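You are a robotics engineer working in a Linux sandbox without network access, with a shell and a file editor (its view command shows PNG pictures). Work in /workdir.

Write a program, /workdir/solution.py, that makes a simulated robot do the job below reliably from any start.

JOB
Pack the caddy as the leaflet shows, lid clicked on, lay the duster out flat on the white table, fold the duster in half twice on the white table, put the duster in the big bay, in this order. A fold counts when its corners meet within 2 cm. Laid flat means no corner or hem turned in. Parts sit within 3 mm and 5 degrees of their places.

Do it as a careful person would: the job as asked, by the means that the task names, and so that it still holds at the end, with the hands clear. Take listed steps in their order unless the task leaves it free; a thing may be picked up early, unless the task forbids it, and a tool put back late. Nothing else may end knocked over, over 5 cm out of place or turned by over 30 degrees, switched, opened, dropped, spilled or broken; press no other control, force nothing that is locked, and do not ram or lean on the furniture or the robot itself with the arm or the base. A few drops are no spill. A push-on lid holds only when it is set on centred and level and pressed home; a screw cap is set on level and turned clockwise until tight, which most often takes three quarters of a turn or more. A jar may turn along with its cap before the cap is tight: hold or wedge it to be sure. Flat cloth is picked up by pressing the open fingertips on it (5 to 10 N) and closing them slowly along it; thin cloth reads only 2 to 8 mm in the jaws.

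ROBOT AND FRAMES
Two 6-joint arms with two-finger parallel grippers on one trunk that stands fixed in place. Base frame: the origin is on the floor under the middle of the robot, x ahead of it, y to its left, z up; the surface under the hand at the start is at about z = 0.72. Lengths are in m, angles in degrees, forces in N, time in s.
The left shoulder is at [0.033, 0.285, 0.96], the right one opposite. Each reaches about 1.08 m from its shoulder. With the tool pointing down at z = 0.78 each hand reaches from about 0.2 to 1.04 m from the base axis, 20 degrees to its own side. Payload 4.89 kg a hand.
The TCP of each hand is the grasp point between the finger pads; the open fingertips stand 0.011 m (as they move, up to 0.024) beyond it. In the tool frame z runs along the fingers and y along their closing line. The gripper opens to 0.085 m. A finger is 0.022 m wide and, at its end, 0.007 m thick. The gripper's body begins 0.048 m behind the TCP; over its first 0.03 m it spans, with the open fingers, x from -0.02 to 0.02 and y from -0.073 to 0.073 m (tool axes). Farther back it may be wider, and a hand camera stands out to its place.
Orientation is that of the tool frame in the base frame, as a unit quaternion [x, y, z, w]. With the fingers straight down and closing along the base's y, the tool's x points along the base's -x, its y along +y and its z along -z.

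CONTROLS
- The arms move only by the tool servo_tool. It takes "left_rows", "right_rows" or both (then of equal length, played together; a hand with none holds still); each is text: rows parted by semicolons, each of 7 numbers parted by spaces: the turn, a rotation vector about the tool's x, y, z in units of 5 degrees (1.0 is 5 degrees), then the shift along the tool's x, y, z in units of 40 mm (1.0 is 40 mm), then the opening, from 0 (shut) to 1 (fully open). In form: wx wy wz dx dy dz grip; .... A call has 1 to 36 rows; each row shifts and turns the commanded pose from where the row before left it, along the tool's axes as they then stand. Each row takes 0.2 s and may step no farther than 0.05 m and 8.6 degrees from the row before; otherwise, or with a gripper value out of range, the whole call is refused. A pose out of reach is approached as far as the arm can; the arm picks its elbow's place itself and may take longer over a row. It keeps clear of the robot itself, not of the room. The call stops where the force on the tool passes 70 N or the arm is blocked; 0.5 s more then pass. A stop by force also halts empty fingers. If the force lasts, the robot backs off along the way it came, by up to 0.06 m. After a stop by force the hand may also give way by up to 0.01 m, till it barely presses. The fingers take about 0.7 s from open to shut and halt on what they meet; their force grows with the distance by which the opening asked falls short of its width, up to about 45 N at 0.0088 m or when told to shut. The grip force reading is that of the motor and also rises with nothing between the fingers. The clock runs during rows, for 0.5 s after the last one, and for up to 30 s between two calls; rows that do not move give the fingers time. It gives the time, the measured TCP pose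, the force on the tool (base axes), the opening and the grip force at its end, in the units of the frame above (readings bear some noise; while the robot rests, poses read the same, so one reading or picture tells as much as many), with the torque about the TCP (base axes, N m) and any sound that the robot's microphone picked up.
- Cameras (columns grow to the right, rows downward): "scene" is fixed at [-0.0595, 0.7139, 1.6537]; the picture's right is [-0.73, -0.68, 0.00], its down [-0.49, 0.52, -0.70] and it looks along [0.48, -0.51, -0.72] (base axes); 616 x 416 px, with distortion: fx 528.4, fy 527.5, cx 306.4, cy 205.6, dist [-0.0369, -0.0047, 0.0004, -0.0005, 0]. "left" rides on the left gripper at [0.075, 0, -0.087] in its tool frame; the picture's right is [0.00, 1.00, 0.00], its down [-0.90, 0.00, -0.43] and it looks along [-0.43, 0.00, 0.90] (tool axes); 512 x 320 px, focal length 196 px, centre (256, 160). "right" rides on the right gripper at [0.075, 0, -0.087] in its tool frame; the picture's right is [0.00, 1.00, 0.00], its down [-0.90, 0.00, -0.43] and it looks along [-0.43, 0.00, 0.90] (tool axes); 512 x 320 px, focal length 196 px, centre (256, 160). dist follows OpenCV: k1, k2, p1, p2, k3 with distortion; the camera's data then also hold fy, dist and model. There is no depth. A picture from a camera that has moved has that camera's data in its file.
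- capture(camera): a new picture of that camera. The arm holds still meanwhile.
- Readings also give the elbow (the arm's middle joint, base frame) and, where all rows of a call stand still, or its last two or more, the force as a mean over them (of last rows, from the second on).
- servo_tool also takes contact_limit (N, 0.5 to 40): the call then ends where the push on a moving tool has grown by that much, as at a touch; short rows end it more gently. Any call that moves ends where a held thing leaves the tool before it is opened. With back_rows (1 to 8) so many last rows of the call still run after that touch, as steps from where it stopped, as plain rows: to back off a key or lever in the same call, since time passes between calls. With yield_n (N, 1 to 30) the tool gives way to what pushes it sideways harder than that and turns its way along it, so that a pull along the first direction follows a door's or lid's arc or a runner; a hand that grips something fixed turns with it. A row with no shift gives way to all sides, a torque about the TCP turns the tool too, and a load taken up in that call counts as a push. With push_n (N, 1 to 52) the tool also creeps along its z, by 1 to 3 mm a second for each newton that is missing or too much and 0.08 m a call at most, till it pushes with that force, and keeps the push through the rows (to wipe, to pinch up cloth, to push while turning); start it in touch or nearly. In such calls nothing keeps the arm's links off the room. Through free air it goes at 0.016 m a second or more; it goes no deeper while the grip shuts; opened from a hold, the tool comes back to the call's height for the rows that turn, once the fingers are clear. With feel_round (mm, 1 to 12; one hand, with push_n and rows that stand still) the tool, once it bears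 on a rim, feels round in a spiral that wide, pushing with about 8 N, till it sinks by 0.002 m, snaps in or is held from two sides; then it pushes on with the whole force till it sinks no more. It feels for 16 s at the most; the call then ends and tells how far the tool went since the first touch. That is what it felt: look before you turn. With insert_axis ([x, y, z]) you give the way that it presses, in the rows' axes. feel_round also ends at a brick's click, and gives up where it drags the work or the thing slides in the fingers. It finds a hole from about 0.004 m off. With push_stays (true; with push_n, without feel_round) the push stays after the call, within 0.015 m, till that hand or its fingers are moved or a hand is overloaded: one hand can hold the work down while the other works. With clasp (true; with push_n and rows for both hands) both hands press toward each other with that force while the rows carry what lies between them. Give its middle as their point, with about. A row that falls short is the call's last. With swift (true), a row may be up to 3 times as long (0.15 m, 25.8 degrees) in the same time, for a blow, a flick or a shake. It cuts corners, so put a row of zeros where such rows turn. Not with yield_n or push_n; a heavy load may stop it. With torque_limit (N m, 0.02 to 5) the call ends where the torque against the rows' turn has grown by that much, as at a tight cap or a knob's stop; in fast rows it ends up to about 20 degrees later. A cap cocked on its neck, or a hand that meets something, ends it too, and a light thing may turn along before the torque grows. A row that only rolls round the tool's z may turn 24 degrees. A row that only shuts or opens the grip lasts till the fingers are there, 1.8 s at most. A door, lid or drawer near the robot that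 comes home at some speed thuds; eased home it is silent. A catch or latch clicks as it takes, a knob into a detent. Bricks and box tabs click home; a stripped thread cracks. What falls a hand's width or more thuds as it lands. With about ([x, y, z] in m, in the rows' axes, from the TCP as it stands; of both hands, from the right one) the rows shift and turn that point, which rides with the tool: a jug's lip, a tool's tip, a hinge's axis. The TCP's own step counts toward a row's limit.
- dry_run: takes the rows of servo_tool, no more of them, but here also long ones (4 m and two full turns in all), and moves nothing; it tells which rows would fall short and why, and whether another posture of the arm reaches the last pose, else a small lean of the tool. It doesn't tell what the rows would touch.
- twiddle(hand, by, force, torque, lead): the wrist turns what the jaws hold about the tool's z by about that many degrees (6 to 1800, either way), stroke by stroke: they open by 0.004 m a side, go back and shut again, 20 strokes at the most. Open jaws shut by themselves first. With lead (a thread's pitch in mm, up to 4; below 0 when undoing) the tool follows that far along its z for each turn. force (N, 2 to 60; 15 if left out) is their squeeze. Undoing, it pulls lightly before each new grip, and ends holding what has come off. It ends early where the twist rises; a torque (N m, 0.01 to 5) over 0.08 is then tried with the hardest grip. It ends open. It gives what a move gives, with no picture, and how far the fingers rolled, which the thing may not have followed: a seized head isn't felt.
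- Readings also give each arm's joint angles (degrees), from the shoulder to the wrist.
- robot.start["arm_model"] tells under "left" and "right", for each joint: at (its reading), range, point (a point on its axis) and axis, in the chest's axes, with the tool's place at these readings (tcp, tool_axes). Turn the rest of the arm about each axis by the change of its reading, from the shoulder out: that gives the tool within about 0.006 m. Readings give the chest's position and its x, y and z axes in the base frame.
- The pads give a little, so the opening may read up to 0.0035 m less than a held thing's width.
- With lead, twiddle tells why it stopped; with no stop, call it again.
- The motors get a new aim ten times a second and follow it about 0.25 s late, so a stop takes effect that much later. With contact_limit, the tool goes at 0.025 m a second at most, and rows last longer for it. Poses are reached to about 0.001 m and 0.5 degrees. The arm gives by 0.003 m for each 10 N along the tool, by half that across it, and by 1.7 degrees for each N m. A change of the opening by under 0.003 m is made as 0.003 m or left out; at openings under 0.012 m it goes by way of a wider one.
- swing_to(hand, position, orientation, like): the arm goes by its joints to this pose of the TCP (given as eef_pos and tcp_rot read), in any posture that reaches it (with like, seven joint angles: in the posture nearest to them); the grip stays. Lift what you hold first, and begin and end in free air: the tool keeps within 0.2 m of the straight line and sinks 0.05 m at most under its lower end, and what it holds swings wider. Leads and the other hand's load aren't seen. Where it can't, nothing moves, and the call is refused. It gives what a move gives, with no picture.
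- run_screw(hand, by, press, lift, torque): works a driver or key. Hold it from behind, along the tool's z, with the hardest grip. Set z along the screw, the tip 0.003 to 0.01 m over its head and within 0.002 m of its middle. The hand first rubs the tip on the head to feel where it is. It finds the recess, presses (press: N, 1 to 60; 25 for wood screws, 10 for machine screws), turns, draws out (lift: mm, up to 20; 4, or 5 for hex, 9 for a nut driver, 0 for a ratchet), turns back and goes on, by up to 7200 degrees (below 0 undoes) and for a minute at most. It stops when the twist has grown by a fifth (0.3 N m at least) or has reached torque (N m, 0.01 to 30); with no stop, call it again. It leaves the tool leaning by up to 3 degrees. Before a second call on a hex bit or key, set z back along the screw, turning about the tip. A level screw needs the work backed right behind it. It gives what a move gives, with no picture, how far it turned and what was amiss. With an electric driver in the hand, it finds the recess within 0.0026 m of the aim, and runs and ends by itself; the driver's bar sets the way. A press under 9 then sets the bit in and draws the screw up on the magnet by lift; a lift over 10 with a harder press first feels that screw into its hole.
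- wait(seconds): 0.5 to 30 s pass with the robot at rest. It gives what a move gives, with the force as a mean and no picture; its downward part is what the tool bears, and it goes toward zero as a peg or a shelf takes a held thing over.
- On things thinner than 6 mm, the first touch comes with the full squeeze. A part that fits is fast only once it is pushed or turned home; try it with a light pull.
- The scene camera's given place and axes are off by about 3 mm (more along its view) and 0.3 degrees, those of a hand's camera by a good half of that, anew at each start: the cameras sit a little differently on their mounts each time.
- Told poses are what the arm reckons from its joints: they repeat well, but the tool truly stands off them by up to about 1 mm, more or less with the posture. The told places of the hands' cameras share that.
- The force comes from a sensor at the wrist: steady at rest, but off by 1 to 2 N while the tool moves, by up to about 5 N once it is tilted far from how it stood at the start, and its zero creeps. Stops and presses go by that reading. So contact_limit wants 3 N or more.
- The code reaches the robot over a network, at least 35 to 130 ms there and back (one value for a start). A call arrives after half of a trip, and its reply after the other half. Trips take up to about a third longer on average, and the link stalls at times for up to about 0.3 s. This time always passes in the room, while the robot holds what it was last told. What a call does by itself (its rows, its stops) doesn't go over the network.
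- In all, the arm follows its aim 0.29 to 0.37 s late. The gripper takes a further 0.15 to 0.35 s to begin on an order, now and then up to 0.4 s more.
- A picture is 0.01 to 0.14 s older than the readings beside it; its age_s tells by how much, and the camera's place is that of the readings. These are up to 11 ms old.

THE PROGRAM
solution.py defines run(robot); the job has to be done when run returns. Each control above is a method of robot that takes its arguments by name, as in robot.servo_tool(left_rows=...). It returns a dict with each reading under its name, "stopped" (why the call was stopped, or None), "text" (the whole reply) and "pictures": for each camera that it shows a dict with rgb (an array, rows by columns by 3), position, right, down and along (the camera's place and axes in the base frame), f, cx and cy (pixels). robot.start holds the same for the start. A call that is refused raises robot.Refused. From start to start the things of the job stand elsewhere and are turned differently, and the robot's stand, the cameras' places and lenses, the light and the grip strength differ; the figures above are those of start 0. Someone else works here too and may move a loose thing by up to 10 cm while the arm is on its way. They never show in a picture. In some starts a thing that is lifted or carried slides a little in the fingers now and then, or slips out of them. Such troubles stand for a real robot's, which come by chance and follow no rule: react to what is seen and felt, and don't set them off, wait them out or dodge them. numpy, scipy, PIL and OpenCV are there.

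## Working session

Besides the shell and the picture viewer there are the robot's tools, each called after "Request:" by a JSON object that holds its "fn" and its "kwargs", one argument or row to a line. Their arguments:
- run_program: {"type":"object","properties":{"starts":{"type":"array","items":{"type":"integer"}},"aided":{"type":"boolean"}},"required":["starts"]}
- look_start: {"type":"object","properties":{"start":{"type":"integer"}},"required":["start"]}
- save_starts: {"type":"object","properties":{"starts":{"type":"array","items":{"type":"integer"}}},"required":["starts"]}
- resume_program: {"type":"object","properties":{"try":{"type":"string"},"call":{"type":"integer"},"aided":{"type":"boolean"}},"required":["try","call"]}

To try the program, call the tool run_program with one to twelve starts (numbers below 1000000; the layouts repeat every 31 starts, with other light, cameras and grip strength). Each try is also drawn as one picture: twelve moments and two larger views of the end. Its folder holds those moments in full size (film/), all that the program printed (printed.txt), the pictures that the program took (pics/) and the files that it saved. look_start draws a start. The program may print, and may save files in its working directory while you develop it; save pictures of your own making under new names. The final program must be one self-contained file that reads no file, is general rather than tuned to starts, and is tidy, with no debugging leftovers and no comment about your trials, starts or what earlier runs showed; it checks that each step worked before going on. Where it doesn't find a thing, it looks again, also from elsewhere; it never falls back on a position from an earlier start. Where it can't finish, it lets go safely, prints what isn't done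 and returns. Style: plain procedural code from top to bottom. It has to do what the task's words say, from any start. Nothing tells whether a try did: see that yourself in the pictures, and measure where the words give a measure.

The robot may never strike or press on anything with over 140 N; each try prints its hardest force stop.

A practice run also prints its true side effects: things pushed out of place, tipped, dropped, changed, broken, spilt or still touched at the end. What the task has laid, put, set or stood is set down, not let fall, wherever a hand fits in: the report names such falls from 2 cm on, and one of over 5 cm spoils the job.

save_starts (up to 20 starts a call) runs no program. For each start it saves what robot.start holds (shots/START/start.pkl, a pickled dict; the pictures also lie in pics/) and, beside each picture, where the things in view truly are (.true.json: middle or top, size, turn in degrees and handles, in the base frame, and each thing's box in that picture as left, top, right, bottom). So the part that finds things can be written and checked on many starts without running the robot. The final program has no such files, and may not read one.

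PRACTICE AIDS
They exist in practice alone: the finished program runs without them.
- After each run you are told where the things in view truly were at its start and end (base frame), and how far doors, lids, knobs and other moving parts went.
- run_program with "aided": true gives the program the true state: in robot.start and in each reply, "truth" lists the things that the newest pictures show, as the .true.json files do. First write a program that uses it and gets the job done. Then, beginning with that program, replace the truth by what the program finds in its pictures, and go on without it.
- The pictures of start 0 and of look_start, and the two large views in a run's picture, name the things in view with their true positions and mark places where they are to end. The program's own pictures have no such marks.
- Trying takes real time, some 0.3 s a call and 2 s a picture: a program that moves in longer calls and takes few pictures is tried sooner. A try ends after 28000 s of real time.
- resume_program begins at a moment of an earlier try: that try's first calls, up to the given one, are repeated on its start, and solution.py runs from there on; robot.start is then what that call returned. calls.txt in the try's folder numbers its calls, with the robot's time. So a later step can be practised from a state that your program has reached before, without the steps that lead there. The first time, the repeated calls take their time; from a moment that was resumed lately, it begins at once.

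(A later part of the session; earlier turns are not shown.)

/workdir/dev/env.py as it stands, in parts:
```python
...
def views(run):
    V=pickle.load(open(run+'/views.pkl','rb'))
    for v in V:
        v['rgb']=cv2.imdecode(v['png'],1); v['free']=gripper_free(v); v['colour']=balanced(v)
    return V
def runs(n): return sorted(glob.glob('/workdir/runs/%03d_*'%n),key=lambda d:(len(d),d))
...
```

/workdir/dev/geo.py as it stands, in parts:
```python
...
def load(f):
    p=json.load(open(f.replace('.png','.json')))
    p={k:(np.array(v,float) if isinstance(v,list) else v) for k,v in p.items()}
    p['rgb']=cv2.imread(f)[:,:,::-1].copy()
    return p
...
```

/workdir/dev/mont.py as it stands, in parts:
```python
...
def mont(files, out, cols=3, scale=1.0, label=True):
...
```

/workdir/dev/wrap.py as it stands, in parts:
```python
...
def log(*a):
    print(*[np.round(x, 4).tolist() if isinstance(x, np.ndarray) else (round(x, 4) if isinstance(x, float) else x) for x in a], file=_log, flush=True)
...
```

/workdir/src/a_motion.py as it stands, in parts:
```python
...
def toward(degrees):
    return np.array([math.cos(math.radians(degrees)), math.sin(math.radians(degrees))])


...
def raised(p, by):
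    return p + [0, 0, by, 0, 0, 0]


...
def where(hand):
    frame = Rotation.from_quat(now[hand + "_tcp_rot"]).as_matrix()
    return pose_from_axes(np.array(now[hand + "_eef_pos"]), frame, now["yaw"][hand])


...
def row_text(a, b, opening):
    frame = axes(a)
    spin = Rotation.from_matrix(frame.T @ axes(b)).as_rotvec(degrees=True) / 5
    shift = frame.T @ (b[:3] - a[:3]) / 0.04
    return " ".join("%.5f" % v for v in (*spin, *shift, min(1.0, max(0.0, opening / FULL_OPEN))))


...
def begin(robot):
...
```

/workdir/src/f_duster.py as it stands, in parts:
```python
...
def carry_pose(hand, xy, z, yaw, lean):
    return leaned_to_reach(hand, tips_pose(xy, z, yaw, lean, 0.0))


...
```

```bash
cd /workdir; cat src/e_duster_look.py src/f_duster.py; cat dev/x4.py dev/x6.py dev/x7.py dev/wrap.py dev/env.py dev/build.py dev/ed.py dev/vc.py dev/tl
```

```text
# ---------------------------------------------------------------- seeing the duster

DUSTER_SIDE = 0.32
CLOTH_Z = TABLE_Z + 0.002


def yellowness(colour):
    """About 0 on the table and 1 on the duster."""
    red, green, blue = np.moveaxis(colour, -1, 0)
    depth = (green - blue) / (green + blue + 0.05)
    hue = (red - green) / np.maximum(red - blue, 0.02)
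    return np.clip(depth / 0.6, 0, 1) * np.clip((0.5 - hue) / 0.1, 0, 1)


def duster_outline(views, middle, half=0.36):
    """The duster's outline on the table as points 1 mm apart, anticlockwise; None if it does not show."""
    grid = make_grid(middle - half, middle + half, 0.001)
    least, seen = np.ones(grid["shape"], np.float32), np.zeros(grid["shape"], bool)
    for view in views:
        colour, shown = from_above(view, grid, CLOTH_Z)
        least = np.where(shown, np.minimum(least, yellowness(colour)), least)
        seen |= shown
    mask = (cv2.GaussianBlur(least * seen, (0, 0), 1.0) > 0.4).astype(np.uint8)
    contours = cv2.findContours(mask, cv2.RETR_EXTERNAL, cv2.CHAIN_APPROX_NONE)[0]
    if not contours or max(map(cv2.contourArea, contours)) < 5000:
        return None
    contour = max(contours, key=cv2.contourArea)
    points = ndimage.gaussian_filter1d(grid_places(grid, contour[:, 0, ::-1]), 1.5, axis=0, mode="wrap")
    points = points if signed_area(points) > 0 else points[::-1]
    closed = np.vstack([points, points[:1]])
    run = np.concatenate([[0], np.cumsum(np.linalg.norm(np.diff(closed, axis=0), axis=1))])
    return np.stack([np.interp(np.arange(0, run[-1], 0.001), run, c) for c in closed.T], 1)


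def signed_area(points):
    following = np.roll(points, -1, axis=0)
    return 0.5 * float(np.sum(points[:, 0] * following[:, 1] - points[:, 1] * following[:, 0]))


def fit_line(points):
    """A line's middle, its direction from the first point to the last, and the worst misfit."""
    middle = points.mean(0)
    direction = np.linalg.svd(points - middle, full_matrices=False)[2][0]
    direction = direction * np.sign(direction @ (points[-1] - points[0]))
    return middle, direction, float(np.abs((points - middle) @ leftward(direction)).max())


def crossing(a, along_a, b, along_b):
    return a + along_a * ((b - a) @ leftward(along_b)) / (along_a @ leftward(along_b))


def outline_corners(outline):
    """The outline's points that jut out, each with its angle, its bluntness and its two hems."""
    count = len(outline)
    before, after = np.roll(outline, 16, axis=0) - outline, np.roll(outline, -16, axis=0) - outline
    angles = np.degrees(np.arctan2(after[:, 0] * before[:, 1] - after[:, 1] * before[:, 0], (after * before).sum(1))) % 360
    corners = []
    for i in np.flatnonzero((angles == ndimage.minimum_filter1d(angles, 25, mode="wrap")) & (angles < 150)):
        sides = [outline[(i + way * np.arange(min(320, count // 2))) % count] for way in (1, -1)]
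        lines = [fit_line(side[4:28]) for side in sides]
        angle = (heading(lines[1][1]) - heading(lines[0][1])) % 360
        if not 15 < angle < 160:
            continue
        tip = crossing(*lines[0][:2], *lines[1][:2])
        hems = [next((n for n in range(20, len(side), 5) if fit_line(side[4:n])[2] > 0.0025), len(side)) / 1000 for side in sides]
        corners.append({"index": i, "point": outline[i], "tip": tip, "angle": angle, "out": -unit(lines[0][1] + lines[1][1]),
                        "blunt": float(np.linalg.norm(outline - tip, axis=1).min()), "crooked": max(lines[0][2], lines[1][2]),
                        "hems": hems, "ways": [lines[0][1], lines[1][1]]})
    return corners


def fit_sheet(outline):
    """The four-sided figure that the outline follows, and how far the cloth falls short of it."""
    box = cv2.boxPoints(cv2.minAreaRect(outline.astype(np.float32))).astype(float)
    corners = box if signed_area(box) > 0 else box[::-1]
    for band in (0.03, 0.012, 0.006):
        lines = []
        for a, b in zip(corners, np.roll(corners, -1, axis=0)):
            along, across = (outline - a) @ unit(b - a) / length(b - a), (outline - a) @ leftward(unit(b - a))
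            near = (along > 0.1) & (along < 0.9) & (np.abs(across) < band)
            lines.append(fit_line(outline[near][np.argsort(along[near])])[:2] if near.sum() > 30 else (a, unit(b - a)))
        fitted = np.array([crossing(*lines[i - 1], *lines[i]) for i in range(4)])
        if np.abs(fitted - corners).max() < 0.04:
            corners = fitted
    following = np.roll(corners, -1, axis=0)
    hems = [a + np.linspace(0.15, 0.85, 30)[:, None] * (b - a) for a, b in zip(corners, following)]
    return {"corners": corners, "middle": corners.mean(0), "sides": np.linalg.norm(following - corners, axis=1),
            "area": signed_area(outline), "outline": outline,
            "corner gaps": np.array([np.linalg.norm(outline - c, axis=1).min() for c in corners]),
            "hem gaps": np.array([np.linalg.norm(outline[:, None] - hem, axis=2).min(0).max() for hem in hems])}


# ---------------------------------------------------------------- handling cloth
# A grip is where to pinch: {"at": the middle of the jaws, "out": the way they close, "gap": their opening}.

def plan_carry(grips, goal, across, apart=0.0):
    """Poses to take the grips, one a hand, and turn them till the line from the right one to the left one
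    heads `across`, with their middle at `goal`. Gives None where the arms cannot do that."""
    line = grips["left"]["at"] - grips["right"]["at"]
    spin = wrap(across - heading(line))
    if abs(wrap(heading(line) - 90)) > 112:
        return None
    plan = {"spin": spin, "cost": abs(spin) / 90}
    for hand, grip in grips.items():
        lean = -SIDE[hand] * unit(line) * apart
        end = goal + SIDE[hand] * toward(across) * length(line) / 2
        options = []
        for yaw in wrap(heading(grip["out"]) - 90, 180) + np.array([-180, 0, 180]):
            start = level_pose(hand, grip["at"], TABLE_Z + 0.007, yaw, grip["gap"], lean)
            finish = level_pose(hand, end, TABLE_Z + 0.005, yaw + spin, 0.0, spun(lean, spin))
            facing = -SIDE[hand] * toward(yaw) @ unit(line) < -0.3 and length(line) < 0.2
            if start is not None and finish is not None and not facing:
                options.append((max(abs(yaw), abs(yaw + spin)) / 180 + length(start[4:] - lean) / 15, start))
        if not options:
            return None
        cost, plan[hand] = min(options, key=lambda option: option[0])
        plan["cost"] += cost
    return plan


def hover(robot, poses, gaps):
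    """Bring the hands over their poses, open as far as their grips want."""
    now["opening"].update(gaps)
    routes = {hand: [at_height(p, max(0.88, where(hand)[2] - 0.15)), raised(p, 0.07)] for hand, p in poses.items()}
    for hand in HANDS:
        if hand not in poses and miss(hand, rest_pose(hand)) > 0.02:
            routes[hand] = [at_height(where(hand), max(1.0, where(hand)[2])), rest_pose(hand)]
    go(robot, routes)


def pinch(robot, hand, p, gap):
    """Press the open fingertips on the cloth and close them slowly. Tells whether cloth is between them."""
    go(robot, {hand: p}, opening=gap, speed=0.15)
    closing = [(p, gap * (1 - k / PINCH_ROWS)) for k in range(1, PINCH_ROWS + 1)]
    play(robot, {hand: [(p, gap)] * 4 + closing}, push_n=PINCH_PUSH)
    move(robot, {hand: raised(where(hand), 0.006)}, rest=1)
    log("PINCH", hand, gap, PINCH_ROWS, PINCH_PUSH, width(hand))  # dev
    return width(hand) > 0.001


def spread(robot, hand, out, gap):
    """Undo a pinch: press the fingertips down and open them, the outer one smoothing the cloth outward."""
    p = where(hand)
    opening = [(shifted(p, out * gap / 2 * k / 4), gap * k / 4) for k in range(1, 5)]
    play(robot, {hand: [(p, 0.0)] * 3 + opening}, push_n=SPREAD_PUSH)
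    move(robot, {hand: raised(where(hand), 0.03)})


def let_go(robot, hands, way, gap=0.04):
    """Open the jaws just over the table, the leading finger moving on along `way`, and rise."""
    paths = {}
    for hand in hands:
        p = where(hand)
        paths[hand] = [(shifted(p, way * gap / 2 * k / 3), gap * k / 3) for k in range(1, 4)]
        paths[hand] += [(raised(paths[hand][-1][0], rise), gap) for rise in (0.0, 0.01, 0.03, 0.06)]
    play(robot, paths)


def carry_pose(hand, xy, z, yaw, lean):
    return leaned_to_reach(hand, tips_pose(xy, z, yaw, lean, 0.0))


def lay_by_two(robot, goal, across, way, hang, span, apart=0.0, stretch=False):
    """Lift what the two hands hold till it hangs, then draw it down onto the table along `way`, to `goal`."""
    line = (tips("left") - tips("right"))[:2]
    middle = (tips("left") + tips("right"))[:2] / 2
    yaws = {hand: where(hand)[3] - heading(line) for hand in HANDS}

    def both(centre, z, angle, distance, placing=False):
        poses = {}
        for hand in HANDS:
            side = SIDE[hand] * toward(angle)
            spot = (centre + side * distance / 2, z, yaws[hand] + angle)
            poses[hand] = level_pose(hand, *spot, 0.0, -side * apart) if placing else None
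            if poses[hand] is None:
                poses[hand] = carry_pose(hand, *spot, -side * apart)
        return poses

    def through(stations, **options):
        go(robot, {hand: [station[hand] for station in stations] for hand in HANDS}, **options)

    top, start = TABLE_Z + hang + 0.02, goal - way * (hang + 0.06)
    first, spin = heading(line), wrap(across - heading(line))
    slack = min(length(line), span) - 0.004
    through([both(middle, TABLE_Z + hang * 0.8, first, slack)]
            + [both(middle + (start - middle) * k, top, first + spin * k, slack) for k in (0.34, 0.67, 1.0)], speed=0.18)
    across = first + spin
    if stretch:
        move(robot, both(start, top, across, span - 0.012), rest=1)
        move(robot, both(start, top, across, span + 0.04), contact_limit=3)
        span = length((tips("left") - tips("right"))[:2]) - 0.004
        log("SPAN", span)  # dev
    if min(width(hand) for hand in HANDS) < 0.0005:
        raise Trouble("the duster slipped")
    through([both(start, top, across, span), both(goal - way * 0.035, TABLE_Z + 0.014, across, span, True),
             both(goal, TABLE_Z + 0.006, across, span, True)], speed=0.14)


def corner_grip(corner, gap):
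    return {"at": corner["point"] - corner["out"] * (CORNER_INSET + gap / 2), "out": corner["out"], "gap": gap}


def take_grips(robot, plan, grips):
    hover(robot, {hand: plan[hand] for hand in grips}, {hand: grip["gap"] for hand, grip in grips.items()})
    for hand, grip in grips.items():
        if not pinch(robot, hand, plan[hand], grip["gap"]):
            raise Trouble("the pinch caught nothing")


def drop_everything(robot):
    """Put down whatever cloth is held, where it hangs, and lift the hands."""
    holding = [hand for hand in HANDS if 0.0005 < width(hand) and now["opening"][hand] < 0.001]
    if holding:
        move(robot, {hand: raised(where(hand), min(0.0, TABLE_Z + 0.02 - tips(hand)[2])) for hand in holding}, speed=0.15)
    set_jaws(robot, HANDS, 0.05, 2)
    move(robot, {hand: at_height(where(hand), max(0.86, where(hand)[2])) for hand in HANDS})


# ---------------------------------------------------------------- laying the duster out

def look_at_duster(robot):
    middle = now["duster"]
    for height in (0.46, 0.46, 0.58):
        look = viewpoint("right", middle, height)
        routes = {"left": rest_pose("left"), "right": look}
        go(robot, {hand: [at_height(where(hand), max(where(hand)[2], 0.92)), p] for hand, p in routes.items()},
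           opening=FULL_OPEN, rest=1)
        outline = duster_outline([snap(robot, "right")], middle, 0.4)
        if outline is not None:
            found = (outline.min(0) + outline.max(0)) / 2
            now["duster"] = found
            if abs(found[0] - middle[0]) + np.ptp(outline[:, 0]) / 2 < 0.5 * height:
                return outline
            middle = found
    if outline is None:
        raise Trouble("the duster is not to be seen")
    return outline


def corner_doubt(corner):
    """Near 0 for a clean corner of the duster; larger where it looks more like the end of a fold."""
    return abs(corner["angle"] - 90) / 20 + corner["blunt"] / 0.004 + corner["crooked"] / 0.002


def hem_pairs(outline, corners):
    """Pairs of corners that look like the two ends of one hem, each with its doubt."""
    pairs = []
    for a in corners:
        for b in corners:
            steps = (b["index"] - a["index"]) % len(outline)
            chord = b["point"] - a["point"]
            if not (0.245 < length(chord) < 0.32 and steps < 400):
                continue
            walk = np.roll(outline, -a["index"], axis=0)
            inward = leftward(unit(chord))
            bulge = (walk[:steps] - a["point"]) @ inward
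            squareness = [abs(wrap(heading(leg) - heading(inward))) for leg in
                          (fit_line(walk[-70:-15][::-1])[1], fit_line(walk[steps + 15:steps + 70])[1])]
            doubt = (abs(length(chord) - 0.295) / 0.015 + max(0.0, -bulge.min() - 0.004) / 0.008 + max(0.0, bulge.max() - 0.004) / 0.02
                     + sum(max(0.0, angle - 4) for angle in squareness) / 12 + (corner_doubt(a) + corner_doubt(b)) / 4)
            ends = [dict(a, out=unit(-unit(chord) - inward)), dict(b, out=unit(unit(chord) - inward))]
            pairs.append((doubt, ends, -inward))
    return sorted(pairs, key=lambda pair: pair[0])


def plan_lay(grips, normal, hang, lead):
    """The cheaper way to hold two grips and draw the cloth down with `normal` leading, onto the work spot."""
    plans = []
    for left, right in (grips, grips[::-1]):
        held = {"left": left, "right": right}
        way = np.array([math.copysign(1.0, -leftward(left["at"] - right["at"]) @ normal), 0.0])
        goal = now["spot"] + way * lead - [0.0, max(0.0, length(left["at"] - right["at"]) - 0.26) / 2]
        plan = plan_carry(held, goal, 90.0)
        if plan:
            plans.append(dict(plan, grips=held, way=way, goal=goal, hang=hang))
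    return min(plans, key=lambda plan: plan["cost"]) if plans else None


def lay_as_planned(robot, plan, span, stretch):
    take_grips(robot, plan, plan["grips"])
    now["duster"] = now["spot"]
    lay_by_two(robot, plan["goal"], 90.0, plan["way"], plan["hang"], span, stretch=stretch)
    for hand, grip in plan["grips"].items():
        spread(robot, hand, spun(grip["out"], plan["spin"]), grip["gap"] + SPREAD_MORE)


def drag_out(robot, grip):
    """Lift the duster by one corner till it hangs, and draw it out along the table."""
    way = np.array([0.0, -1.0])
    goal = now["spot"] + [0.03, -0.23]
    spin = wrap(heading(way) - heading(grip["out"]))
    options = []
    for yaw in wrap(heading(grip["out"]) - 90, 180) + np.array([-180, 0, 180]):
        start = level_pose("right", grip["at"], TABLE_Z + 0.008, yaw, grip["gap"])
        if start is not None:
            options.append((abs(yaw), start, 180.0 * round(wrap(yaw + spin) / 180)))
    if not options:
        raise Trouble("the duster is out of reach")
    _, start, yaw = min(options, key=lambda option: option[0])
    yaw = math.copysign(150.0, start[3]) if yaw else 0.0
    take_grips(robot, {"right": start}, {"right": grip})
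    now["duster"] = goal - way * 0.17
    top = carry_pose("right", goal - way * 0.45, TABLE_Z + 0.41, yaw, (0, 0))
    go(robot, {"right": [at_height(where("right"), 0.98), top]})
    go(robot, {"right": [carry_pose("right", goal - way * 0.04, TABLE_Z + 0.016, yaw, (0, 0)),
                         carry_pose("right", goal, TABLE_Z + 0.006, yaw, (0, 0))]}, speed=0.16)
    spread(robot, "right", toward(yaw + 90) * math.copysign(1.0, toward(yaw + 90) @ way), grip["gap"] + SPREAD_MORE)


def plan_skew_lay(outline, corners, gap):
    """For a duster drawn out along a diagonal: hold one end, and a hem a little way from the other end."""
    if len(corners) < 2:
        return None
    ends = max(((a, b) for a in corners for b in corners), key=lambda pair: length(pair[0]["point"] - pair[1]["point"]))
    if length(ends[0]["point"] - ends[1]["point"]) < 0.35:
        return None
    plans = []
    for held, far in (ends, ends[::-1]):
        for side, way in enumerate((1, -1)):
            reach = int(1000 * np.clip(far["hems"][side] - 0.015, 0.05, 0.09))
            middle, along, _ = fit_line(outline[(far["index"] + way * np.arange(reach - 12, reach + 12)) % len(outline)])
            out = -way * leftward(along)
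            grips = [corner_grip(held, gap), corner_grip({"point": middle, "out": out}, gap)]
            normal = leftward(unit(grips[0]["at"] - grips[1]["at"]))
            plan = plan_lay(grips, normal * math.copysign(1.0, normal @ out), 0.22, 0.11)
            if plan:
                plans.append((plan["cost"] / 4 + corner_doubt(far) - reach / 20, plan))
    return min(plans, key=lambda plan: plan[0])[1] if plans else None


def is_flat(sheet):
    return (np.abs(sheet["sides"] - DUSTER_SIDE).max() < 0.013 and sheet["corner gaps"].max() < 0.012
            and sheet["hem gaps"].max() < 0.008)


def lay_out_flat(robot):
    last, gap = None, PINCH_GAP
    for _ in range(7):
        outline = look_at_duster(robot)
        sheet = fit_sheet(outline)
        log("SHEET", sheet["area"], sheet["sides"], sheet["corner gaps"], sheet["hem gaps"])  # dev
        if is_flat(sheet):
            return sheet
        corners = outline_corners(outline)
        try:
            plans = [(doubt, plan_lay([corner_grip(end, gap) for end in ends], normal, 0.27, 0.11))
                     for doubt, ends, normal in hem_pairs(outline, corners) if doubt < 4]
            plans = [(doubt + plan["cost"] / 3, plan) for doubt, plan in plans if plan]
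            skew = plan_skew_lay(outline, corners, gap) if last == "drag" else None
            log("CHOICE", [round(p[0], 1) for p in hem_pairs(outline, corners)], [round(p[0], 1) for p in plans], bool(skew))  # dev
            if plans:
                last = "lay"
                span = DUSTER_SIDE - 1.41 * (CORNER_INSET + gap)
                lay_as_planned(robot, min(plans, key=lambda plan: plan[0])[1], span, True)
            elif skew:
                last = "skew"
                lay_as_planned(robot, skew, length(skew["grips"]["left"]["at"] - skew["grips"]["right"]["at"]), False)
            else:
                last = "drag"
                middle = outline.mean(0)
                corner = min(corners, key=lambda c: corner_doubt(c) - length(c["point"] - middle) / 0.05)
                drag_out(robot, corner_grip(corner, gap + 0.006))
            gap = PINCH_GAP
        except Trouble as trouble:
            log("TROUBLE", trouble)  # dev
            drop_everything(robot)
            last, gap = None, min(gap + 0.01, 0.06)
    raise Trouble("the duster would not lie flat")


# ---------------------------------------------------------------- folding

def fold_in_half(robot, sheet, across, way, gap, apart):
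    """Pinch both ends of the middle line, lift till the halves hang together, and draw them down."""
    corners = sheet["corners"]
    middles = (corners + np.roll(corners, -1, axis=0)) / 2
    plans = []
    for i in range(4):
        if sheet["sides"][i] < sheet["sides"].max() - 0.05:
            continue
        line = unit(middles[i] - middles[i - 2])
        grips = {"left": {"at": middles[i] - line * 0.016, "out": leftward(line), "gap": gap},
                 "right": {"at": middles[i - 2] + line * 0.016, "out": leftward(line), "gap": gap}}
        goal = now["spot"] + way * 0.07
        plan = plan_carry(grips, goal, across, apart)
        if plan:
            plans.append(dict(plan, grips=grips, goal=goal))
    if not plans:
        raise Trouble("the duster's middle line is out of reach")
    plan = min(plans, key=lambda plan: plan["cost"])
    take_grips(robot, plan, plan["grips"])
    snap(robot, "left"); snap(robot, "right")  # dev
    span = length(plan["grips"]["left"]["at"] - plan["grips"]["right"]["at"])
    now["duster"] = now["spot"]
    lay_by_two(robot, plan["goal"], across, way, DUSTER_SIDE / 2 - gap / 2, span, apart)
    let_go(robot, HANDS, way)
def meet(tag):
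    K = np.array(TRUTH['duster']['own_corners'])
    log('MEET', tag, sorted(round(length(K[i] - K[j]) * 1000) for i in range(4) for j in range(i)), TRUTH['duster']['lies_open'], TRUTH['duster']['top_z'])
def site_from_truth():
    T = np.array(TRUTH['white table']['top']); near = T[0] - 0.304
    yl = min([TRUTH[n]['centre'][1] for n in ('little wax tin', 'cork block', 'red wax lid', 'brush holder') if n in TRUTH]) - 0.06
    now['spot'] = np.array([max(near + 0.19, 0.56), yl - 0.15]); now['duster'] = np.array(TRUTH['duster']['centre'][:2])
def run(robot):
    global PINCH_ROWS, PINCH_PUSH, PINCH_GAP, SPREAD_PUSH, SPREAD_MORE, CORNER_INSET
    begin(robot)
    seed = int(robot.start['pictures']['scene']['rgb'].astype(int).sum()); rng = np.random.default_rng(seed)
    PINCH_ROWS = int(rng.choice([4, 8])); PINCH_PUSH = 8; PINCH_GAP = float(rng.choice([0.034, 0.044])); SPREAD_PUSH = 4; SPREAD_MORE = 0.012; CORNER_INSET = 0.009
    log('PARAMS', PINCH_ROWS, PINCH_GAP)
    site_from_truth()
    sheet = lay_out_flat(robot); meet('flat')
    fold_in_half(robot, sheet, 165.0, toward(75), 0.05, 0.0)
    sheet = fit_sheet(look_at_duster(robot)); meet('fold1'); log("SHEET", sheet["area"], sheet["sides"], sheet["corner gaps"], sheet["hem gaps"])
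    fold_in_half(robot, sheet, 90.0, toward(180), 0.06, 14.0)
    sheet = fit_sheet(look_at_duster(robot)); meet('fold2'); log("SHEET", sheet["area"], sheet["sides"], sheet["corner gaps"], sheet["hem gaps"])
def run(robot):
    begin(robot)
    pack_caddy(robot)
    travel(robot, leaned_to_reach('left', pose(in_base(now['places']['caddy'], [-0.115, 0]), 0.87))); snap(robot, 'left')
    print('packed')
# packing with forced drops, to exercise the recovery
_carry = carry
def carry(robot, name, load, goal):
    if name in DROP and abs(goal[1] - seat_of(name)[1]) < 0.01:
        kind = DROP.pop(name); here = where(PACKER)
        if kind == 'way':
            k = RNG.uniform(0.1, 0.8); g = here + (goal - here) * k; g[2] = here[2] + 0.03
        else:
            g = goal + [*RNG.normal(size=2) * 0.012, 0, 0, 0, 0]
        _carry(robot, name, load, g)
        log('DROP', name, kind)
        set_jaws(robot, [PACKER], now['thick'] + 0.012)
        return False
    return _carry(robot, name, load, goal)
def run(robot):
    global DROP, RNG
    begin(robot)
    RNG = np.random.default_rng(int(robot.start['pictures']['scene']['rgb'].astype(int).sum()))
    DROP = {n: RNG.choice(['way', 'seat']) if n in ('brush', 'stick') else 'seat' for n in PARTS}
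    pack_caddy(robot)
    travel(robot, leaned_to_reach('left', pose(in_base(now['places']['caddy'], [-0.115, 0]), 0.87))); snap(robot, 'left')
    print('packed')


# ---- development only
import pickle, traceback, time as _time
_log = open('log.txt', 'w')
_views = []
TRUTH = {}
TN = {'tin': 'little wax tin', 'lid': 'red wax lid', 'cork': 'cork block', 'brush': 'wax brush', 'stick': 'dark filler stick', 'caddy': 'polishing caddy', 'holder': 'brush holder'}
def log(*a):
    print(*[np.round(x, 4).tolist() if isinstance(x, np.ndarray) else (round(x, 4) if isinstance(x, float) else x) for x in a], file=_log, flush=True)
def print_(*a):
    log('PRINT', *a); print(*a)
class Logged:
    def __init__(self, robot):
        self.robot = robot; self.start = robot.start; self.Refused = robot.Refused; self.n = 0
        for t in robot.start.get('truth', []): TRUTH[t['name']] = t
    def __getattr__(self, name):
        def call(**kw):
            r = getattr(self.robot, name)(**kw)
            self.n += 1
            for t in r.get('truth', []): TRUTH[t['name']] = t
            who = '<'.join(f.name for f in traceback.extract_stack()[-2:-7:-1] if f.name not in ('play', 'move', 'go', 'run', '<module>', '_run', 'snap'))
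            if name == 'capture':
                d = [t for t in r.get('truth', []) if t['name'] == 'duster']
                log('#%d' % self.n, 'capture', len(_views), kw['camera'], who, *([d[0]['own_corners'], d[0]['lies_open'], d[0]['top_z']] if d else []))
            else:
                s = ''
                for h in HANDS:
                    if h + '_rows' in kw or (name != 'servo_tool' and h + '_eef_pos' in r):
                        if h + '_eef_pos' not in r: continue
                        p = pose_from_axes(np.array(r[h + '_eef_pos']), Rotation.from_quat(r[h + '_tcp_rot']).as_matrix(), 0)
                        s += ' %s%d[%.4f %.4f %.4f|%.1f %.1f %.1f] F%s w%.4f' % (h[0].upper(), kw.get(h + '_rows', '').count(';') + 1, *p, r[h + '_force'], r[h + '_grip_width'])
                extra = [l for l in r['text'].split('\n') if not l.startswith(('clock', 'left_', 'right_', 'chest', 'left joints', 'right joints'))]
                log('#%d' % self.n, r.get('clock'), who, {k: v for k, v in kw.items() if not k.endswith('_rows')} or '', s, *extra)
            return r
        return call
_snap = snap
def snap(robot, hand):
    v = _snap(robot, hand)
    _views.append({**{k: x for k, x in v.items() if k not in ('colour', 'free', 'rgb')}, 'png': cv2.imencode('.png', v['rgb'])[1], 'truth': dict(TRUTH), 'call': robot.n,
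                   'who': [f.name for f in traceback.extract_stack()[-2:-7:-1]]})
    return v
_run = run
def run(robot):
    try:
        _run(Logged(robot))
    except Exception:
        log(traceback.format_exc()); print(traceback.format_exc().splitlines()[-1][:200])
    finally:
        pickle.dump(_views, open('views.pkl', 'wb'))
import glob,pickle,sys,json,os
sys.path.insert(0,'/workdir/dev')
from mont import mont
def log(*a): pass
for f in sorted(glob.glob('/workdir/src/*.py')): exec(compile(open(f).read(),f,'exec'))
now['shoulder']={h:np.array([0.06,0.42*SIDE[h],0.96]) for h in HANDS}
def views(run):
    V=pickle.load(open(run+'/views.pkl','rb'))
    for v in V:
        v['rgb']=cv2.imdecode(v['png'],1); v['free']=gripper_free(v); v['colour']=balanced(v)
    return V
def runs(n): return sorted(glob.glob('/workdir/runs/%03d_*'%n),key=lambda d:(len(d),d))
def show(colour):
    return np.ascontiguousarray(np.clip(colour[::-1,::-1,::-1]*200,0,255).astype(np.uint8))
def px(grid,p):
    c=(np.asarray(p)[:2]-grid['low'])/grid['cell']
    return (int(round(grid['shape'][1]-1-c[1])),int(round(grid['shape'][0]-1-c[0])))
import sys,glob
parts=[a for a in sys.argv[1:] if a!='final']
src=sorted(glob.glob('/workdir/src/*.py'))
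s=''.join(open(f).read() for f in src)
if 'final' in sys.argv:
    s=''.join(l for l in s.splitlines(True) if not l.rstrip().endswith('# dev'))
else:
    s+=''.join('\n\n'+open(f).read() for f in parts)+open('/workdir/dev/wrap.py').read()
open('/workdir/solution.py','w').write(s)
compile(s,'solution.py','exec')
def sub(f,a,b):
    s=open(f).read(); assert s.count(a)==1,(f,a,s.count(a)); open(f,'w').write(s.replace(a,b))
def cut(f,a,b,new=''):
    s=open(f).read(); i=s.index(a); j=s.index(b,i) if b else len(s); open(f,'w').write(s[:i]+new+s[j:])
A='src/a_motion.py'; B='src/b_pictures.py'; C='src/c_things.py'; D='src/d_packing.py'; E='src/e_duster_look.py'; F='src/f_duster.py'
from env import *
# cloth views of a run: vc.py run [scale] [first] [last]
n=int(sys.argv[1]); sc=float(sys.argv[2]) if len(sys.argv)>2 else 0.55
rows=[]
for d in runs(n):
    ims=[]
    for i,v in enumerate(views(d)):
        if 'duster' not in v['truth'] or v['position'][2]<1.0: continue
        t=v['truth']['duster']; c=np.array(t['centre'][:2]); g=make_grid(c-[0.2,0.25],c+[0.2,0.25],0.001)
        im=show(from_above(v,g,CLOTH_Z)[0]); o=duster_outline([v],c)
        for k in t['own_corners']: cv2.circle(im,px(g,k),6,(0,0,255) if k[2]<0.7225 else (255,0,0),2)
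        if o is not None:
            for k in outline_corners(o):
                if k['angle']<130: cv2.putText(im,'%d'%k['angle'],px(g,k['point']+k['out']*0.015+[-0.005,0.015]),0,0.6,(0,100,0),2)
        cv2.putText(im,'%s.%d %.2f'%(d.split('start')[1],i,t['lies_open']),(2,24),0,0.8,(0,0,0),2)
        ims.append(im)
    rows.append(ims)
w=max(map(len,rows)); mont([r[i] if i<len(r) else np.zeros_like(rows[0][0]) for r in rows for i in range(w)],'/workdir/view/a.png',w,sc)
#!/bin/bash
# tl run start n : tail of the log without the long parts
grep -v -E '^(  |Traceback)' /workdir/runs/$1_start$2/log.txt | tail -${3:-15} | sed -E 's/<pack_caddy//; s/ \[\[0\..*$//; s/stopped in row ([0-9]+) \((left|right) hand\): the force on the tool changed.*/TOUCH r\1/; s/.insert_axis.: \[[^]]*\]//' | cut -c1-${4:-250}
```

View /workdir/start0/pics/000_scene.png

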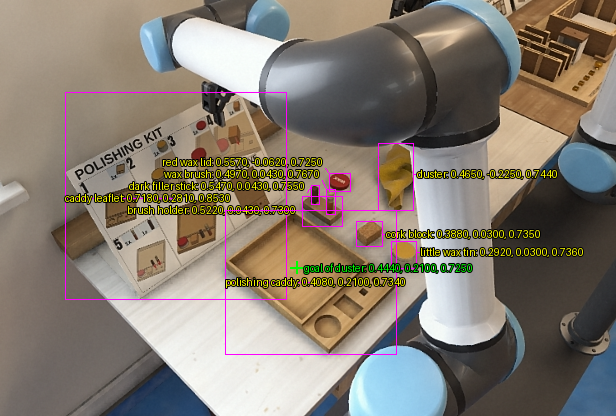

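```bash
cd /workdir; python3 - <<'E'
import json
t=json.load(open('shots/0/pics/000_scene.true.json'))
for x in (t if isinstance(t,list) else t['things']):
    if x['name'] in('duster','white table','polishing caddy'): print(x)
E
cat dev/lay.py; python3 dev/lay.py; python3 dev/vc.py 10 0.4
```

```text
{'name': 'duster', 'centre': [0.465, -0.225, 0.744], 'corners': [[0.454, -0.365, 0.721], [0.499, -0.342, 0.726], [0.408, -0.071, 0.735], [0.385, -0.092, 0.722]], 'top_z': 0.779, 'own_corners': [[0.506, -0.272, 0.721], [0.454, -0.365, 0.721], [0.537, -0.259, 0.735], [0.399, -0.083, 0.721]], 'lies_open': 0.21, 'box': [378, 143, 413, 210]}
{'name': 'white table', 'top': [0.517, -0.06, 0.72], 'size': [1.19, 0.608], 'yaw': -90.0}
{'name': 'polishing caddy', 'centre': [0.408, 0.21, 0.734], 'size': [0.212, 0.302, 0.028], 'yaw': -90.0, 'tilt': 0, 'foot_top_z': [0.72, 0.748], 'box': [225, 210, 396, 354]}
from env import *
for s in range(31):
    T={}
    for f in glob.glob('shots/%d/pics/*.true.json'%s):
        d=json.load(open(f)); d=d if isinstance(d,list) else d.get('things',d)
        for t in d: T[t['name']]=t
    c=T['polishing caddy']; pl=np.array([*c['centre'][:2],wrap(c['yaw']+90)])
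    st=[arm_stretch('left',pose(in_base(pl,PARTS[n]['seat']),0.755))[0] for n in ('tin','cork','brush')]
    g=lambda n: np.round(T[n]['centre'][:2],2).tolist() if n in T else None
    print(s,np.round(T['white table']['top'][:2],2),np.round(pl,2),np.round(st,2),g('little wax tin'),g('red wax lid'),g('cork block'),round(wrap(T['cork block']['yaw']+90,180)) if 'cork block' in T else None,g('brush holder'),g('duster'))
0 [ 0.52 -0.06] [0.41 0.21 0.  ] [0.14 0.18 0.25] [0.29, 0.03] [0.56, -0.06] [0.39, 0.03] 84 [0.52, 0.04] [0.46, -0.22]
1 [ 0.67 -0.01] [0.56 0.26 0.  ] [0.27 0.29 0.34] [0.44, 0.02] [0.56, 0.03] [0.64, -0.02] -75 [0.73, 0.1] [0.57, -0.23]
2 [ 0.67 -0.01] [0.56 0.26 0.  ] [0.27 0.29 0.34] [0.42, 0.07] [0.55, 0.09] [0.63, 0.01] -37 [0.67, 0.11] [0.55, -0.24]
3 [0.82 0.14] [0.71 0.41 0.  ] [0.42 0.42 0.43] [0.57, 0.24] [0.68, 0.17] [0.65, 0.25] -13 [0.86, 0.18] [0.68, -0.05]
4 [0.82 0.09] [0.71 0.36 0.  ] [0.42 0.42 0.44] [0.75, 0.18] [0.59, 0.18] [0.77, 0.09] -6 [0.86, 0.18] [0.67, -0.08]
5 [ 0.77 -0.01] [0.66 0.26 0.  ] [0.37 0.39 0.43] [0.57, 0.1] [0.57, -0.02] [0.66, 0.08] -17 [0.76, 0.07] [0.65, -0.2]
6 [0.82 0.04] [0.71 0.31 0.  ] [0.42 0.43 0.45] [0.73, 0.09] [0.92, 0.01] [0.64, 0.16] -51 [0.85, 0.12] [0.75, -0.14]
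7 [0.87 0.04] [0.76 0.31 0.  ] [0.47 0.48 0.5 ] [0.73, 0.1] [0.86, 0.05] [0.64, 0.09] -25 None [0.76, -0.15]
8 [0.77 0.09] [0.66 0.36 0.  ] [0.37 0.37 0.39] [0.55, 0.1] [0.6, 0.2] [0.71, 0.11] -10 [0.74, 0.19] [0.64, -0.11]
9 [ 0.67 -0.01] [0.56 0.26 0.  ] [0.27 0.29 0.34] [0.49, 0.1] [0.46, -0.0] [0.57, 0.11] 8 [0.7, 0.1] [0.52, -0.21]
10 [ 0.67 -0.01] [0.56 0.26 0.  ] [0.27 0.29 0.34] [0.54, 0.06] [0.42, 0.02] [0.8, -0.04] 58 [0.72, 0.09] [0.57, -0.2]
11 [ 0.67 -0.01] [0.56 0.26 0.  ] [0.27 0.29 0.34] [0.62, 0.01] [0.45, 0.08] [0.82, 0.01] -16 [0.7, 0.11] [0.59, -0.19]
12 [0.77 0.14] [0.66 0.41 0.  ] [0.37 0.37 0.38] [0.56, 0.24] [0.64, 0.25] [0.58, 0.16] -74 None [0.75, -0.01]
13 [ 0.62 -0.06] [0.51 0.21 0.  ] [0.24 0.27 0.32] [0.41, -0.06] [0.59, -0.05] [0.55, 0.05] -8 [0.65, 0.04] [0.46, -0.23]
14 [ 0.72 -0.06] [0.61 0.21 0.  ] [0.34 0.36 0.41] [0.69, -0.04] [0.84, -0.04] [0.54, -0.03] -48 [0.68, 0.06] [0.57, -0.21]
15 [ 0.72 -0.01] [0.61 0.26 0.  ] [0.32 0.34 0.38] [0.46, 0.0] [0.77, -0.01] [0.63, 0.06] 15 [0.73, 0.11] [0.6, -0.21]
16 [ 0.82 -0.01] [0.71 0.26 0.  ] [0.43 0.44 0.47] [0.58, 0.04] [0.66, 0.1] [0.71, 0.02] -32 None [0.72, -0.21]
17 [0.82 0.04] [0.71 0.31 0.  ] [0.42 0.43 0.45] [0.62, 0.1] [0.8, 0.04] [0.98, 0.08] -39 [0.75, 0.16] [0.73, -0.18]
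18 [ 0.77 -0.01] [0.66 0.26 0.  ] [0.37 0.39 0.43] [0.77, -0.01] [0.54, 0.08] [0.63, 0.04] 80 [0.75, 0.1] [0.73, -0.17]
19 [0.87 0.04] [0.76 0.31 0.  ] [0.47 0.48 0.5 ] [0.62, 0.12] [0.73, 0.06] [0.9, 0.04] 73 [0.88, 0.14] [0.85, -0.12]
20 [0.82 0.09] [0.71 0.36 0.  ] [0.42 0.42 0.44] [0.59, 0.18] [0.88, 0.1] [0.94, 0.2] -88 [0.77, 0.19] [0.67, -0.04]
21 [0.82 0.04] [0.71 0.31 0.  ] [0.42 0.43 0.45] [0.64, 0.1] [0.55, 0.13] [0.88, 0.03] -42 [0.77, 0.13] [0.76, -0.16]
22 [0.77 0.09] [0.66 0.36 0.  ] [0.37 0.37 0.39] [0.55, 0.1] [0.53, 0.19] [0.64, 0.13] -82 [0.78, 0.14] [0.75, -0.07]
23 [0.82 0.04] [0.71 0.31 0.  ] [0.42 0.43 0.45] [0.6, 0.06] [0.76, 0.06] [0.84, 0.06] -62 None [0.74, -0.19]
24 [ 0.82 -0.06] [0.71 0.21 0.  ] [0.44 0.46 0.49] [0.57, 0.05] [0.58, -0.02] [0.71, 0.04] -22 [0.82, -0.02] [0.71, -0.28]
25 [0.67 0.09] [0.56 0.36 0.  ] [0.26 0.27 0.29] [0.52, 0.16] [0.41, 0.04] [0.44, 0.17] -33 [0.73, 0.16] [0.6, -0.07]
26 [ 0.67 -0.01] [0.56 0.26 0.  ] [0.27 0.29 0.34] [0.5, 0.0] [0.61, 0.01] [0.58, 0.08] 11 [0.7, 0.09] [0.61, -0.23]
27 [ 0.72 -0.06] [0.61 0.21 0.  ] [0.34 0.36 0.41] [0.47, -0.02] [0.56, -0.01] [0.7, -0.05] 35 [0.7, 0.06] [0.64, -0.26]
28 [0.77 0.14] [0.66 0.41 0.  ] [0.37 0.37 0.38] [0.57, 0.2] [0.87, 0.1] [0.78, 0.16] -25 [0.69, 0.2] [0.65, -0.05]
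29 [ 0.67 -0.01] [0.56 0.26 0.  ] [0.27 0.29 0.34] [0.42, 0.0] [0.48, 0.1] [0.57, 0.09] 13 [0.69, 0.02] [0.61, -0.21]
30 [ 0.82 -0.01] [0.71 0.26 0.  ] [0.43 0.44 0.47] [0.62, 0.08] [0.7, 0.08] [0.92, -0.04] 51 None [0.79, -0.15]
```

View /workdir/view/a.png

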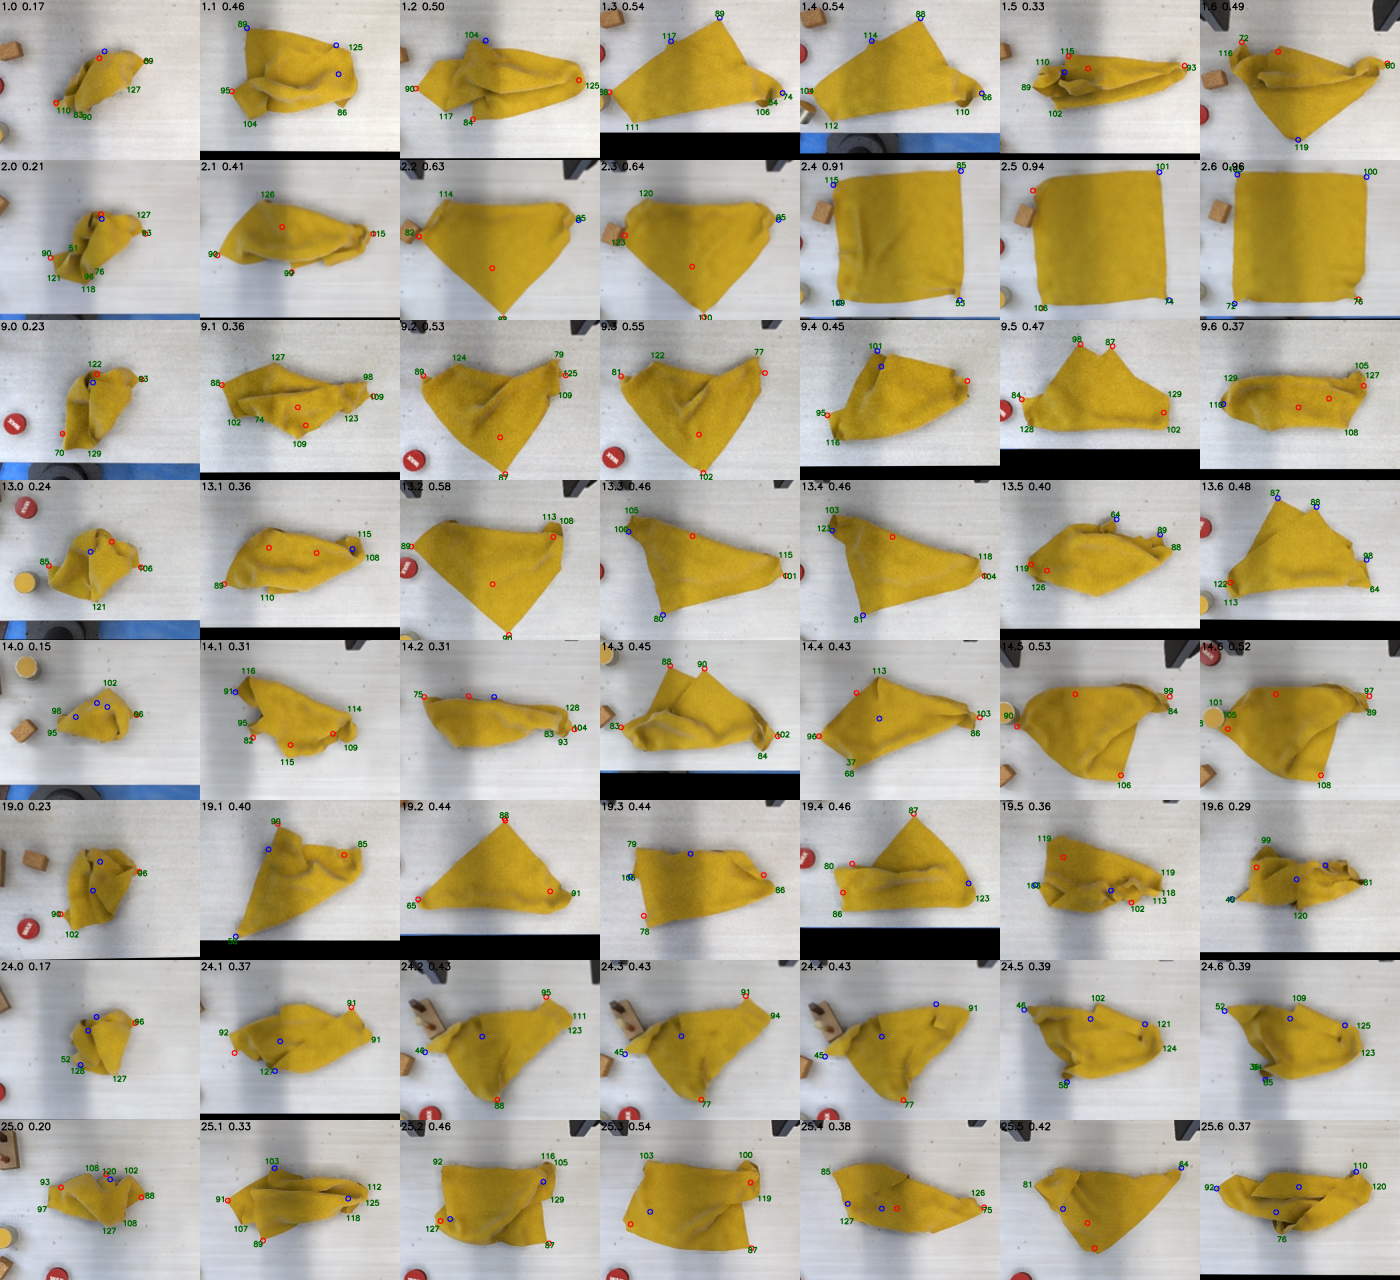

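```bash
cd /workdir; cat > dev/t.py <<'E'
from env import *
ims=[]
for d in runs(10):
    V=views(d); v=V[0]
    T=np.array(v['truth']['white table']['top'])
    ims.append(np.ascontiguousarray(v['rgb'][...,::-1]))
    print(d,v['position'].round(2),T, v['along'].round(2))
mont(ims,'view/a.png',3,0.9)
E
python3 dev/t.py; cat dev/mont.py
```

```text
/workdir/runs/010_start1 [ 0.57 -0.23  1.18] [ 0.667 -0.01   0.72 ] [ 0.27  0.   -0.96]
/workdir/runs/010_start2 [ 0.55 -0.24  1.18] [ 0.667 -0.01   0.72 ] [ 0.27  0.   -0.96]
/workdir/runs/010_start9 [ 0.52 -0.21  1.18] [ 0.667 -0.01   0.72 ] [ 0.27  0.   -0.96]
/workdir/runs/010_start13 [ 0.46 -0.23  1.18] [ 0.617 -0.06   0.72 ] [ 0.27  0.   -0.96]
/workdir/runs/010_start14 [ 0.57 -0.21  1.18] [ 0.717 -0.06   0.72 ] [ 0.27 -0.   -0.96]
/workdir/runs/010_start19 [ 0.74 -0.16  1.18] [0.867 0.04  0.72 ] [ 0.49  0.08 -0.87]
/workdir/runs/010_start24 [ 0.71 -0.28  1.18] [ 0.817 -0.06   0.72 ] [ 0.27 -0.   -0.96]
/workdir/runs/010_start25 [ 0.6  -0.06  1.18] [0.667 0.09  0.72 ] [ 0.27 -0.   -0.96]
import sys, cv2, numpy as np
def mont(files, out, cols=3, scale=1.0, label=True):
    ims=[]
    for f in files:
        im=cv2.imread(f) if isinstance(f,str) else f
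        if scale!=1: im=cv2.resize(im,None,fx=scale,fy=scale,interpolation=cv2.INTER_CUBIC if scale>1 else cv2.INTER_AREA)
        im=im.copy()
        if label and isinstance(f,str): cv2.putText(im,'/'.join(f.split('/')[-3:]).replace('/pics','')[-34:],(3,14),0,0.5,(0,255,0),1)
        ims.append(im)
    h=max(i.shape[0] for i in ims); w=max(i.shape[1] for i in ims)
    rows=(len(ims)+cols-1)//cols
    M=np.zeros((rows*h,cols*w,3),np.uint8)
    for k,i in enumerate(ims):
        M[k//cols*h:k//cols*h+i.shape[0],k%cols*w:k%cols*w+i.shape[1]]=i
    cv2.imwrite(out,M)
if __name__=='__main__':
    mont(sys.argv[4:],sys.argv[1],int(sys.argv[2]),float(sys.argv[3]))
```

View /workdir/view/a.png

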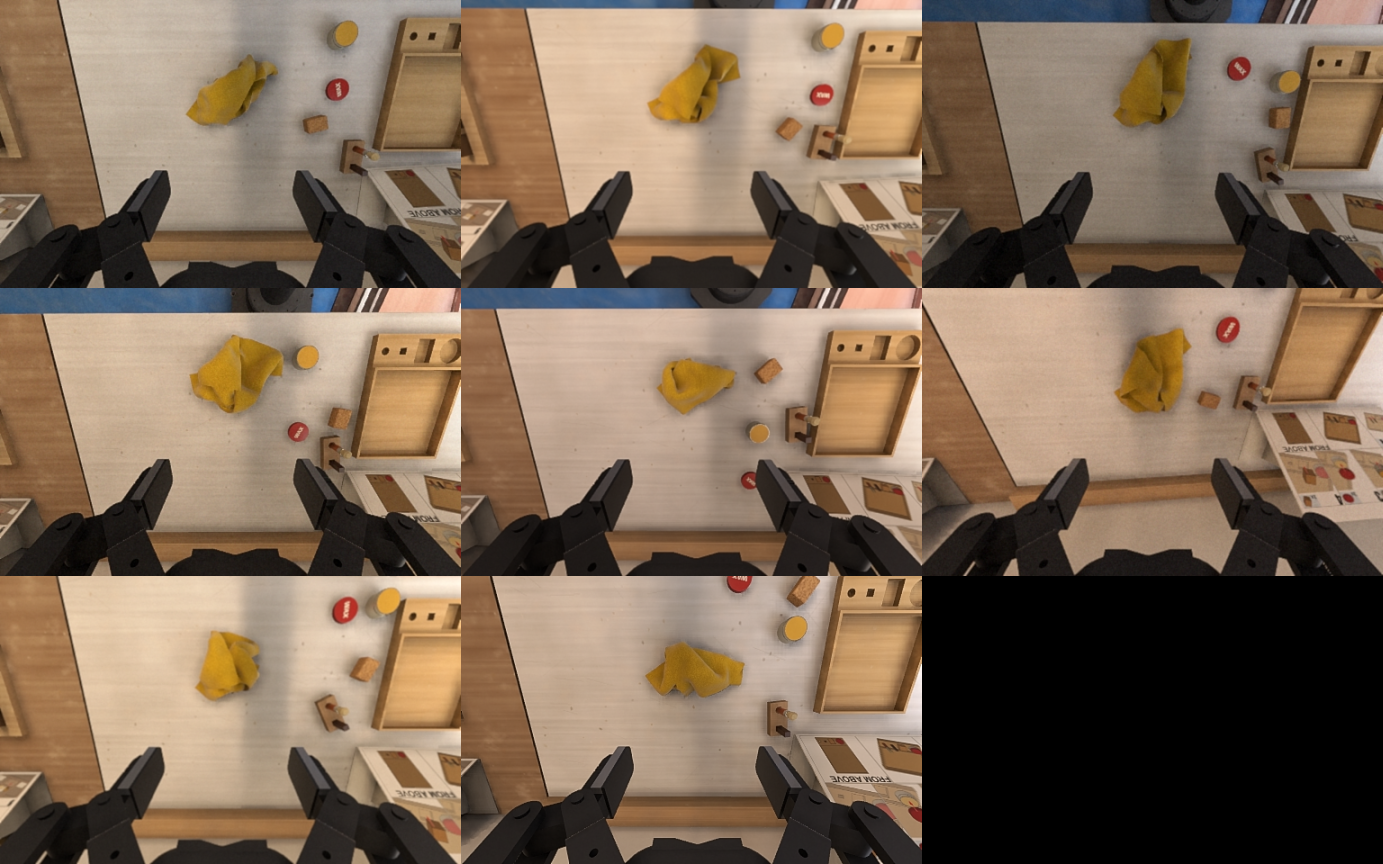

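```bash
cd /workdir; grep -l -i "dry" runs/*/log.txt runs/*/printed.txt runs/*/calls.txt 2>/dev/null | head -5; grep -h -i -m6 -E "dry|fall short|would" runs/00[1-6]*/printed.txt runs/00[1-6]*/log.txt 2>/dev/null | cut -c1-700 | head -12; ls runs | cut -c1-3 | uniq -c; ls runs/010_start2 runs/010_start2/film
```

```text
runs/012_start0/calls.txt
      1 003
      1 004
      1 005
      3 006
      6 007
      5 008
      1 009
      8 010
      8 011
      6 012
     12 013
      6 014
runs/010_start2:
calls.txt
film
film.png
log.txt
pics
printed.txt
solution.py
views.pkl

runs/010_start2/film:
00_0s.png
01_15s.png
02_37s.png
03_52s.png
04_72s.png
05_102s.png
06_127s.png
07_146s.png
08_177s.png
09_200s.png
10_239s.png
11_261s.png
```

```bash
cd /workdir; cat > dev/x8.py <<'E'
def dry(robot, routes):
    rows = {}
    for hand, route in routes.items():
        ps = [where(hand)] + list(route)
        rows[hand + '_rows'] = ';'.join(row_text(a, b, 0.04) for a, b in zip(ps, ps[1:]))
    return robot.dry_run(**rows)
def run(robot):
    begin(robot)
    robot = robot.robot
    def test(tag, mid, across, span, yl, yr, apart=0, full=False):
        L = carry_pose('left', np.array(mid) + toward(across) * span / 2, 0.73, yl, -toward(across) * apart)
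        R = carry_pose('right', np.array(mid) - toward(across) * span / 2, 0.73, yr, toward(across) * apart)
        r = dry(robot, {'left': [raised(L, 0.2), L], 'right': [raised(R, 0.2), R]})
        log(tag, mid, across, span, yl, yr, apart, r if full else r['text'])
    test('a', (0.6, -0.2), 90, 0.3, 0, 0, 0, True)
    test('b', (0.6, -0.2), 90, 0.1, 0, 0, 0, True)
    for mid in ((0.45, -0.2), (0.72, -0.2)):
        for across in (0, 30, 60, 90, 120, 150, 180):
            for span in (0.14, 0.2, 0.28):
                test('c', mid, across, span, 0, 0)
    for apart in (0, 8, 15):
        for span in (0.09, 0.11, 0.13):
            for yl, yr in ((0, 0), (90, -90)):
                test('d', (0.6, -0.2), 90, span, yl, yr, apart)
E
python3 dev/build.py dev/x8.py
```

```text
(no output)
```

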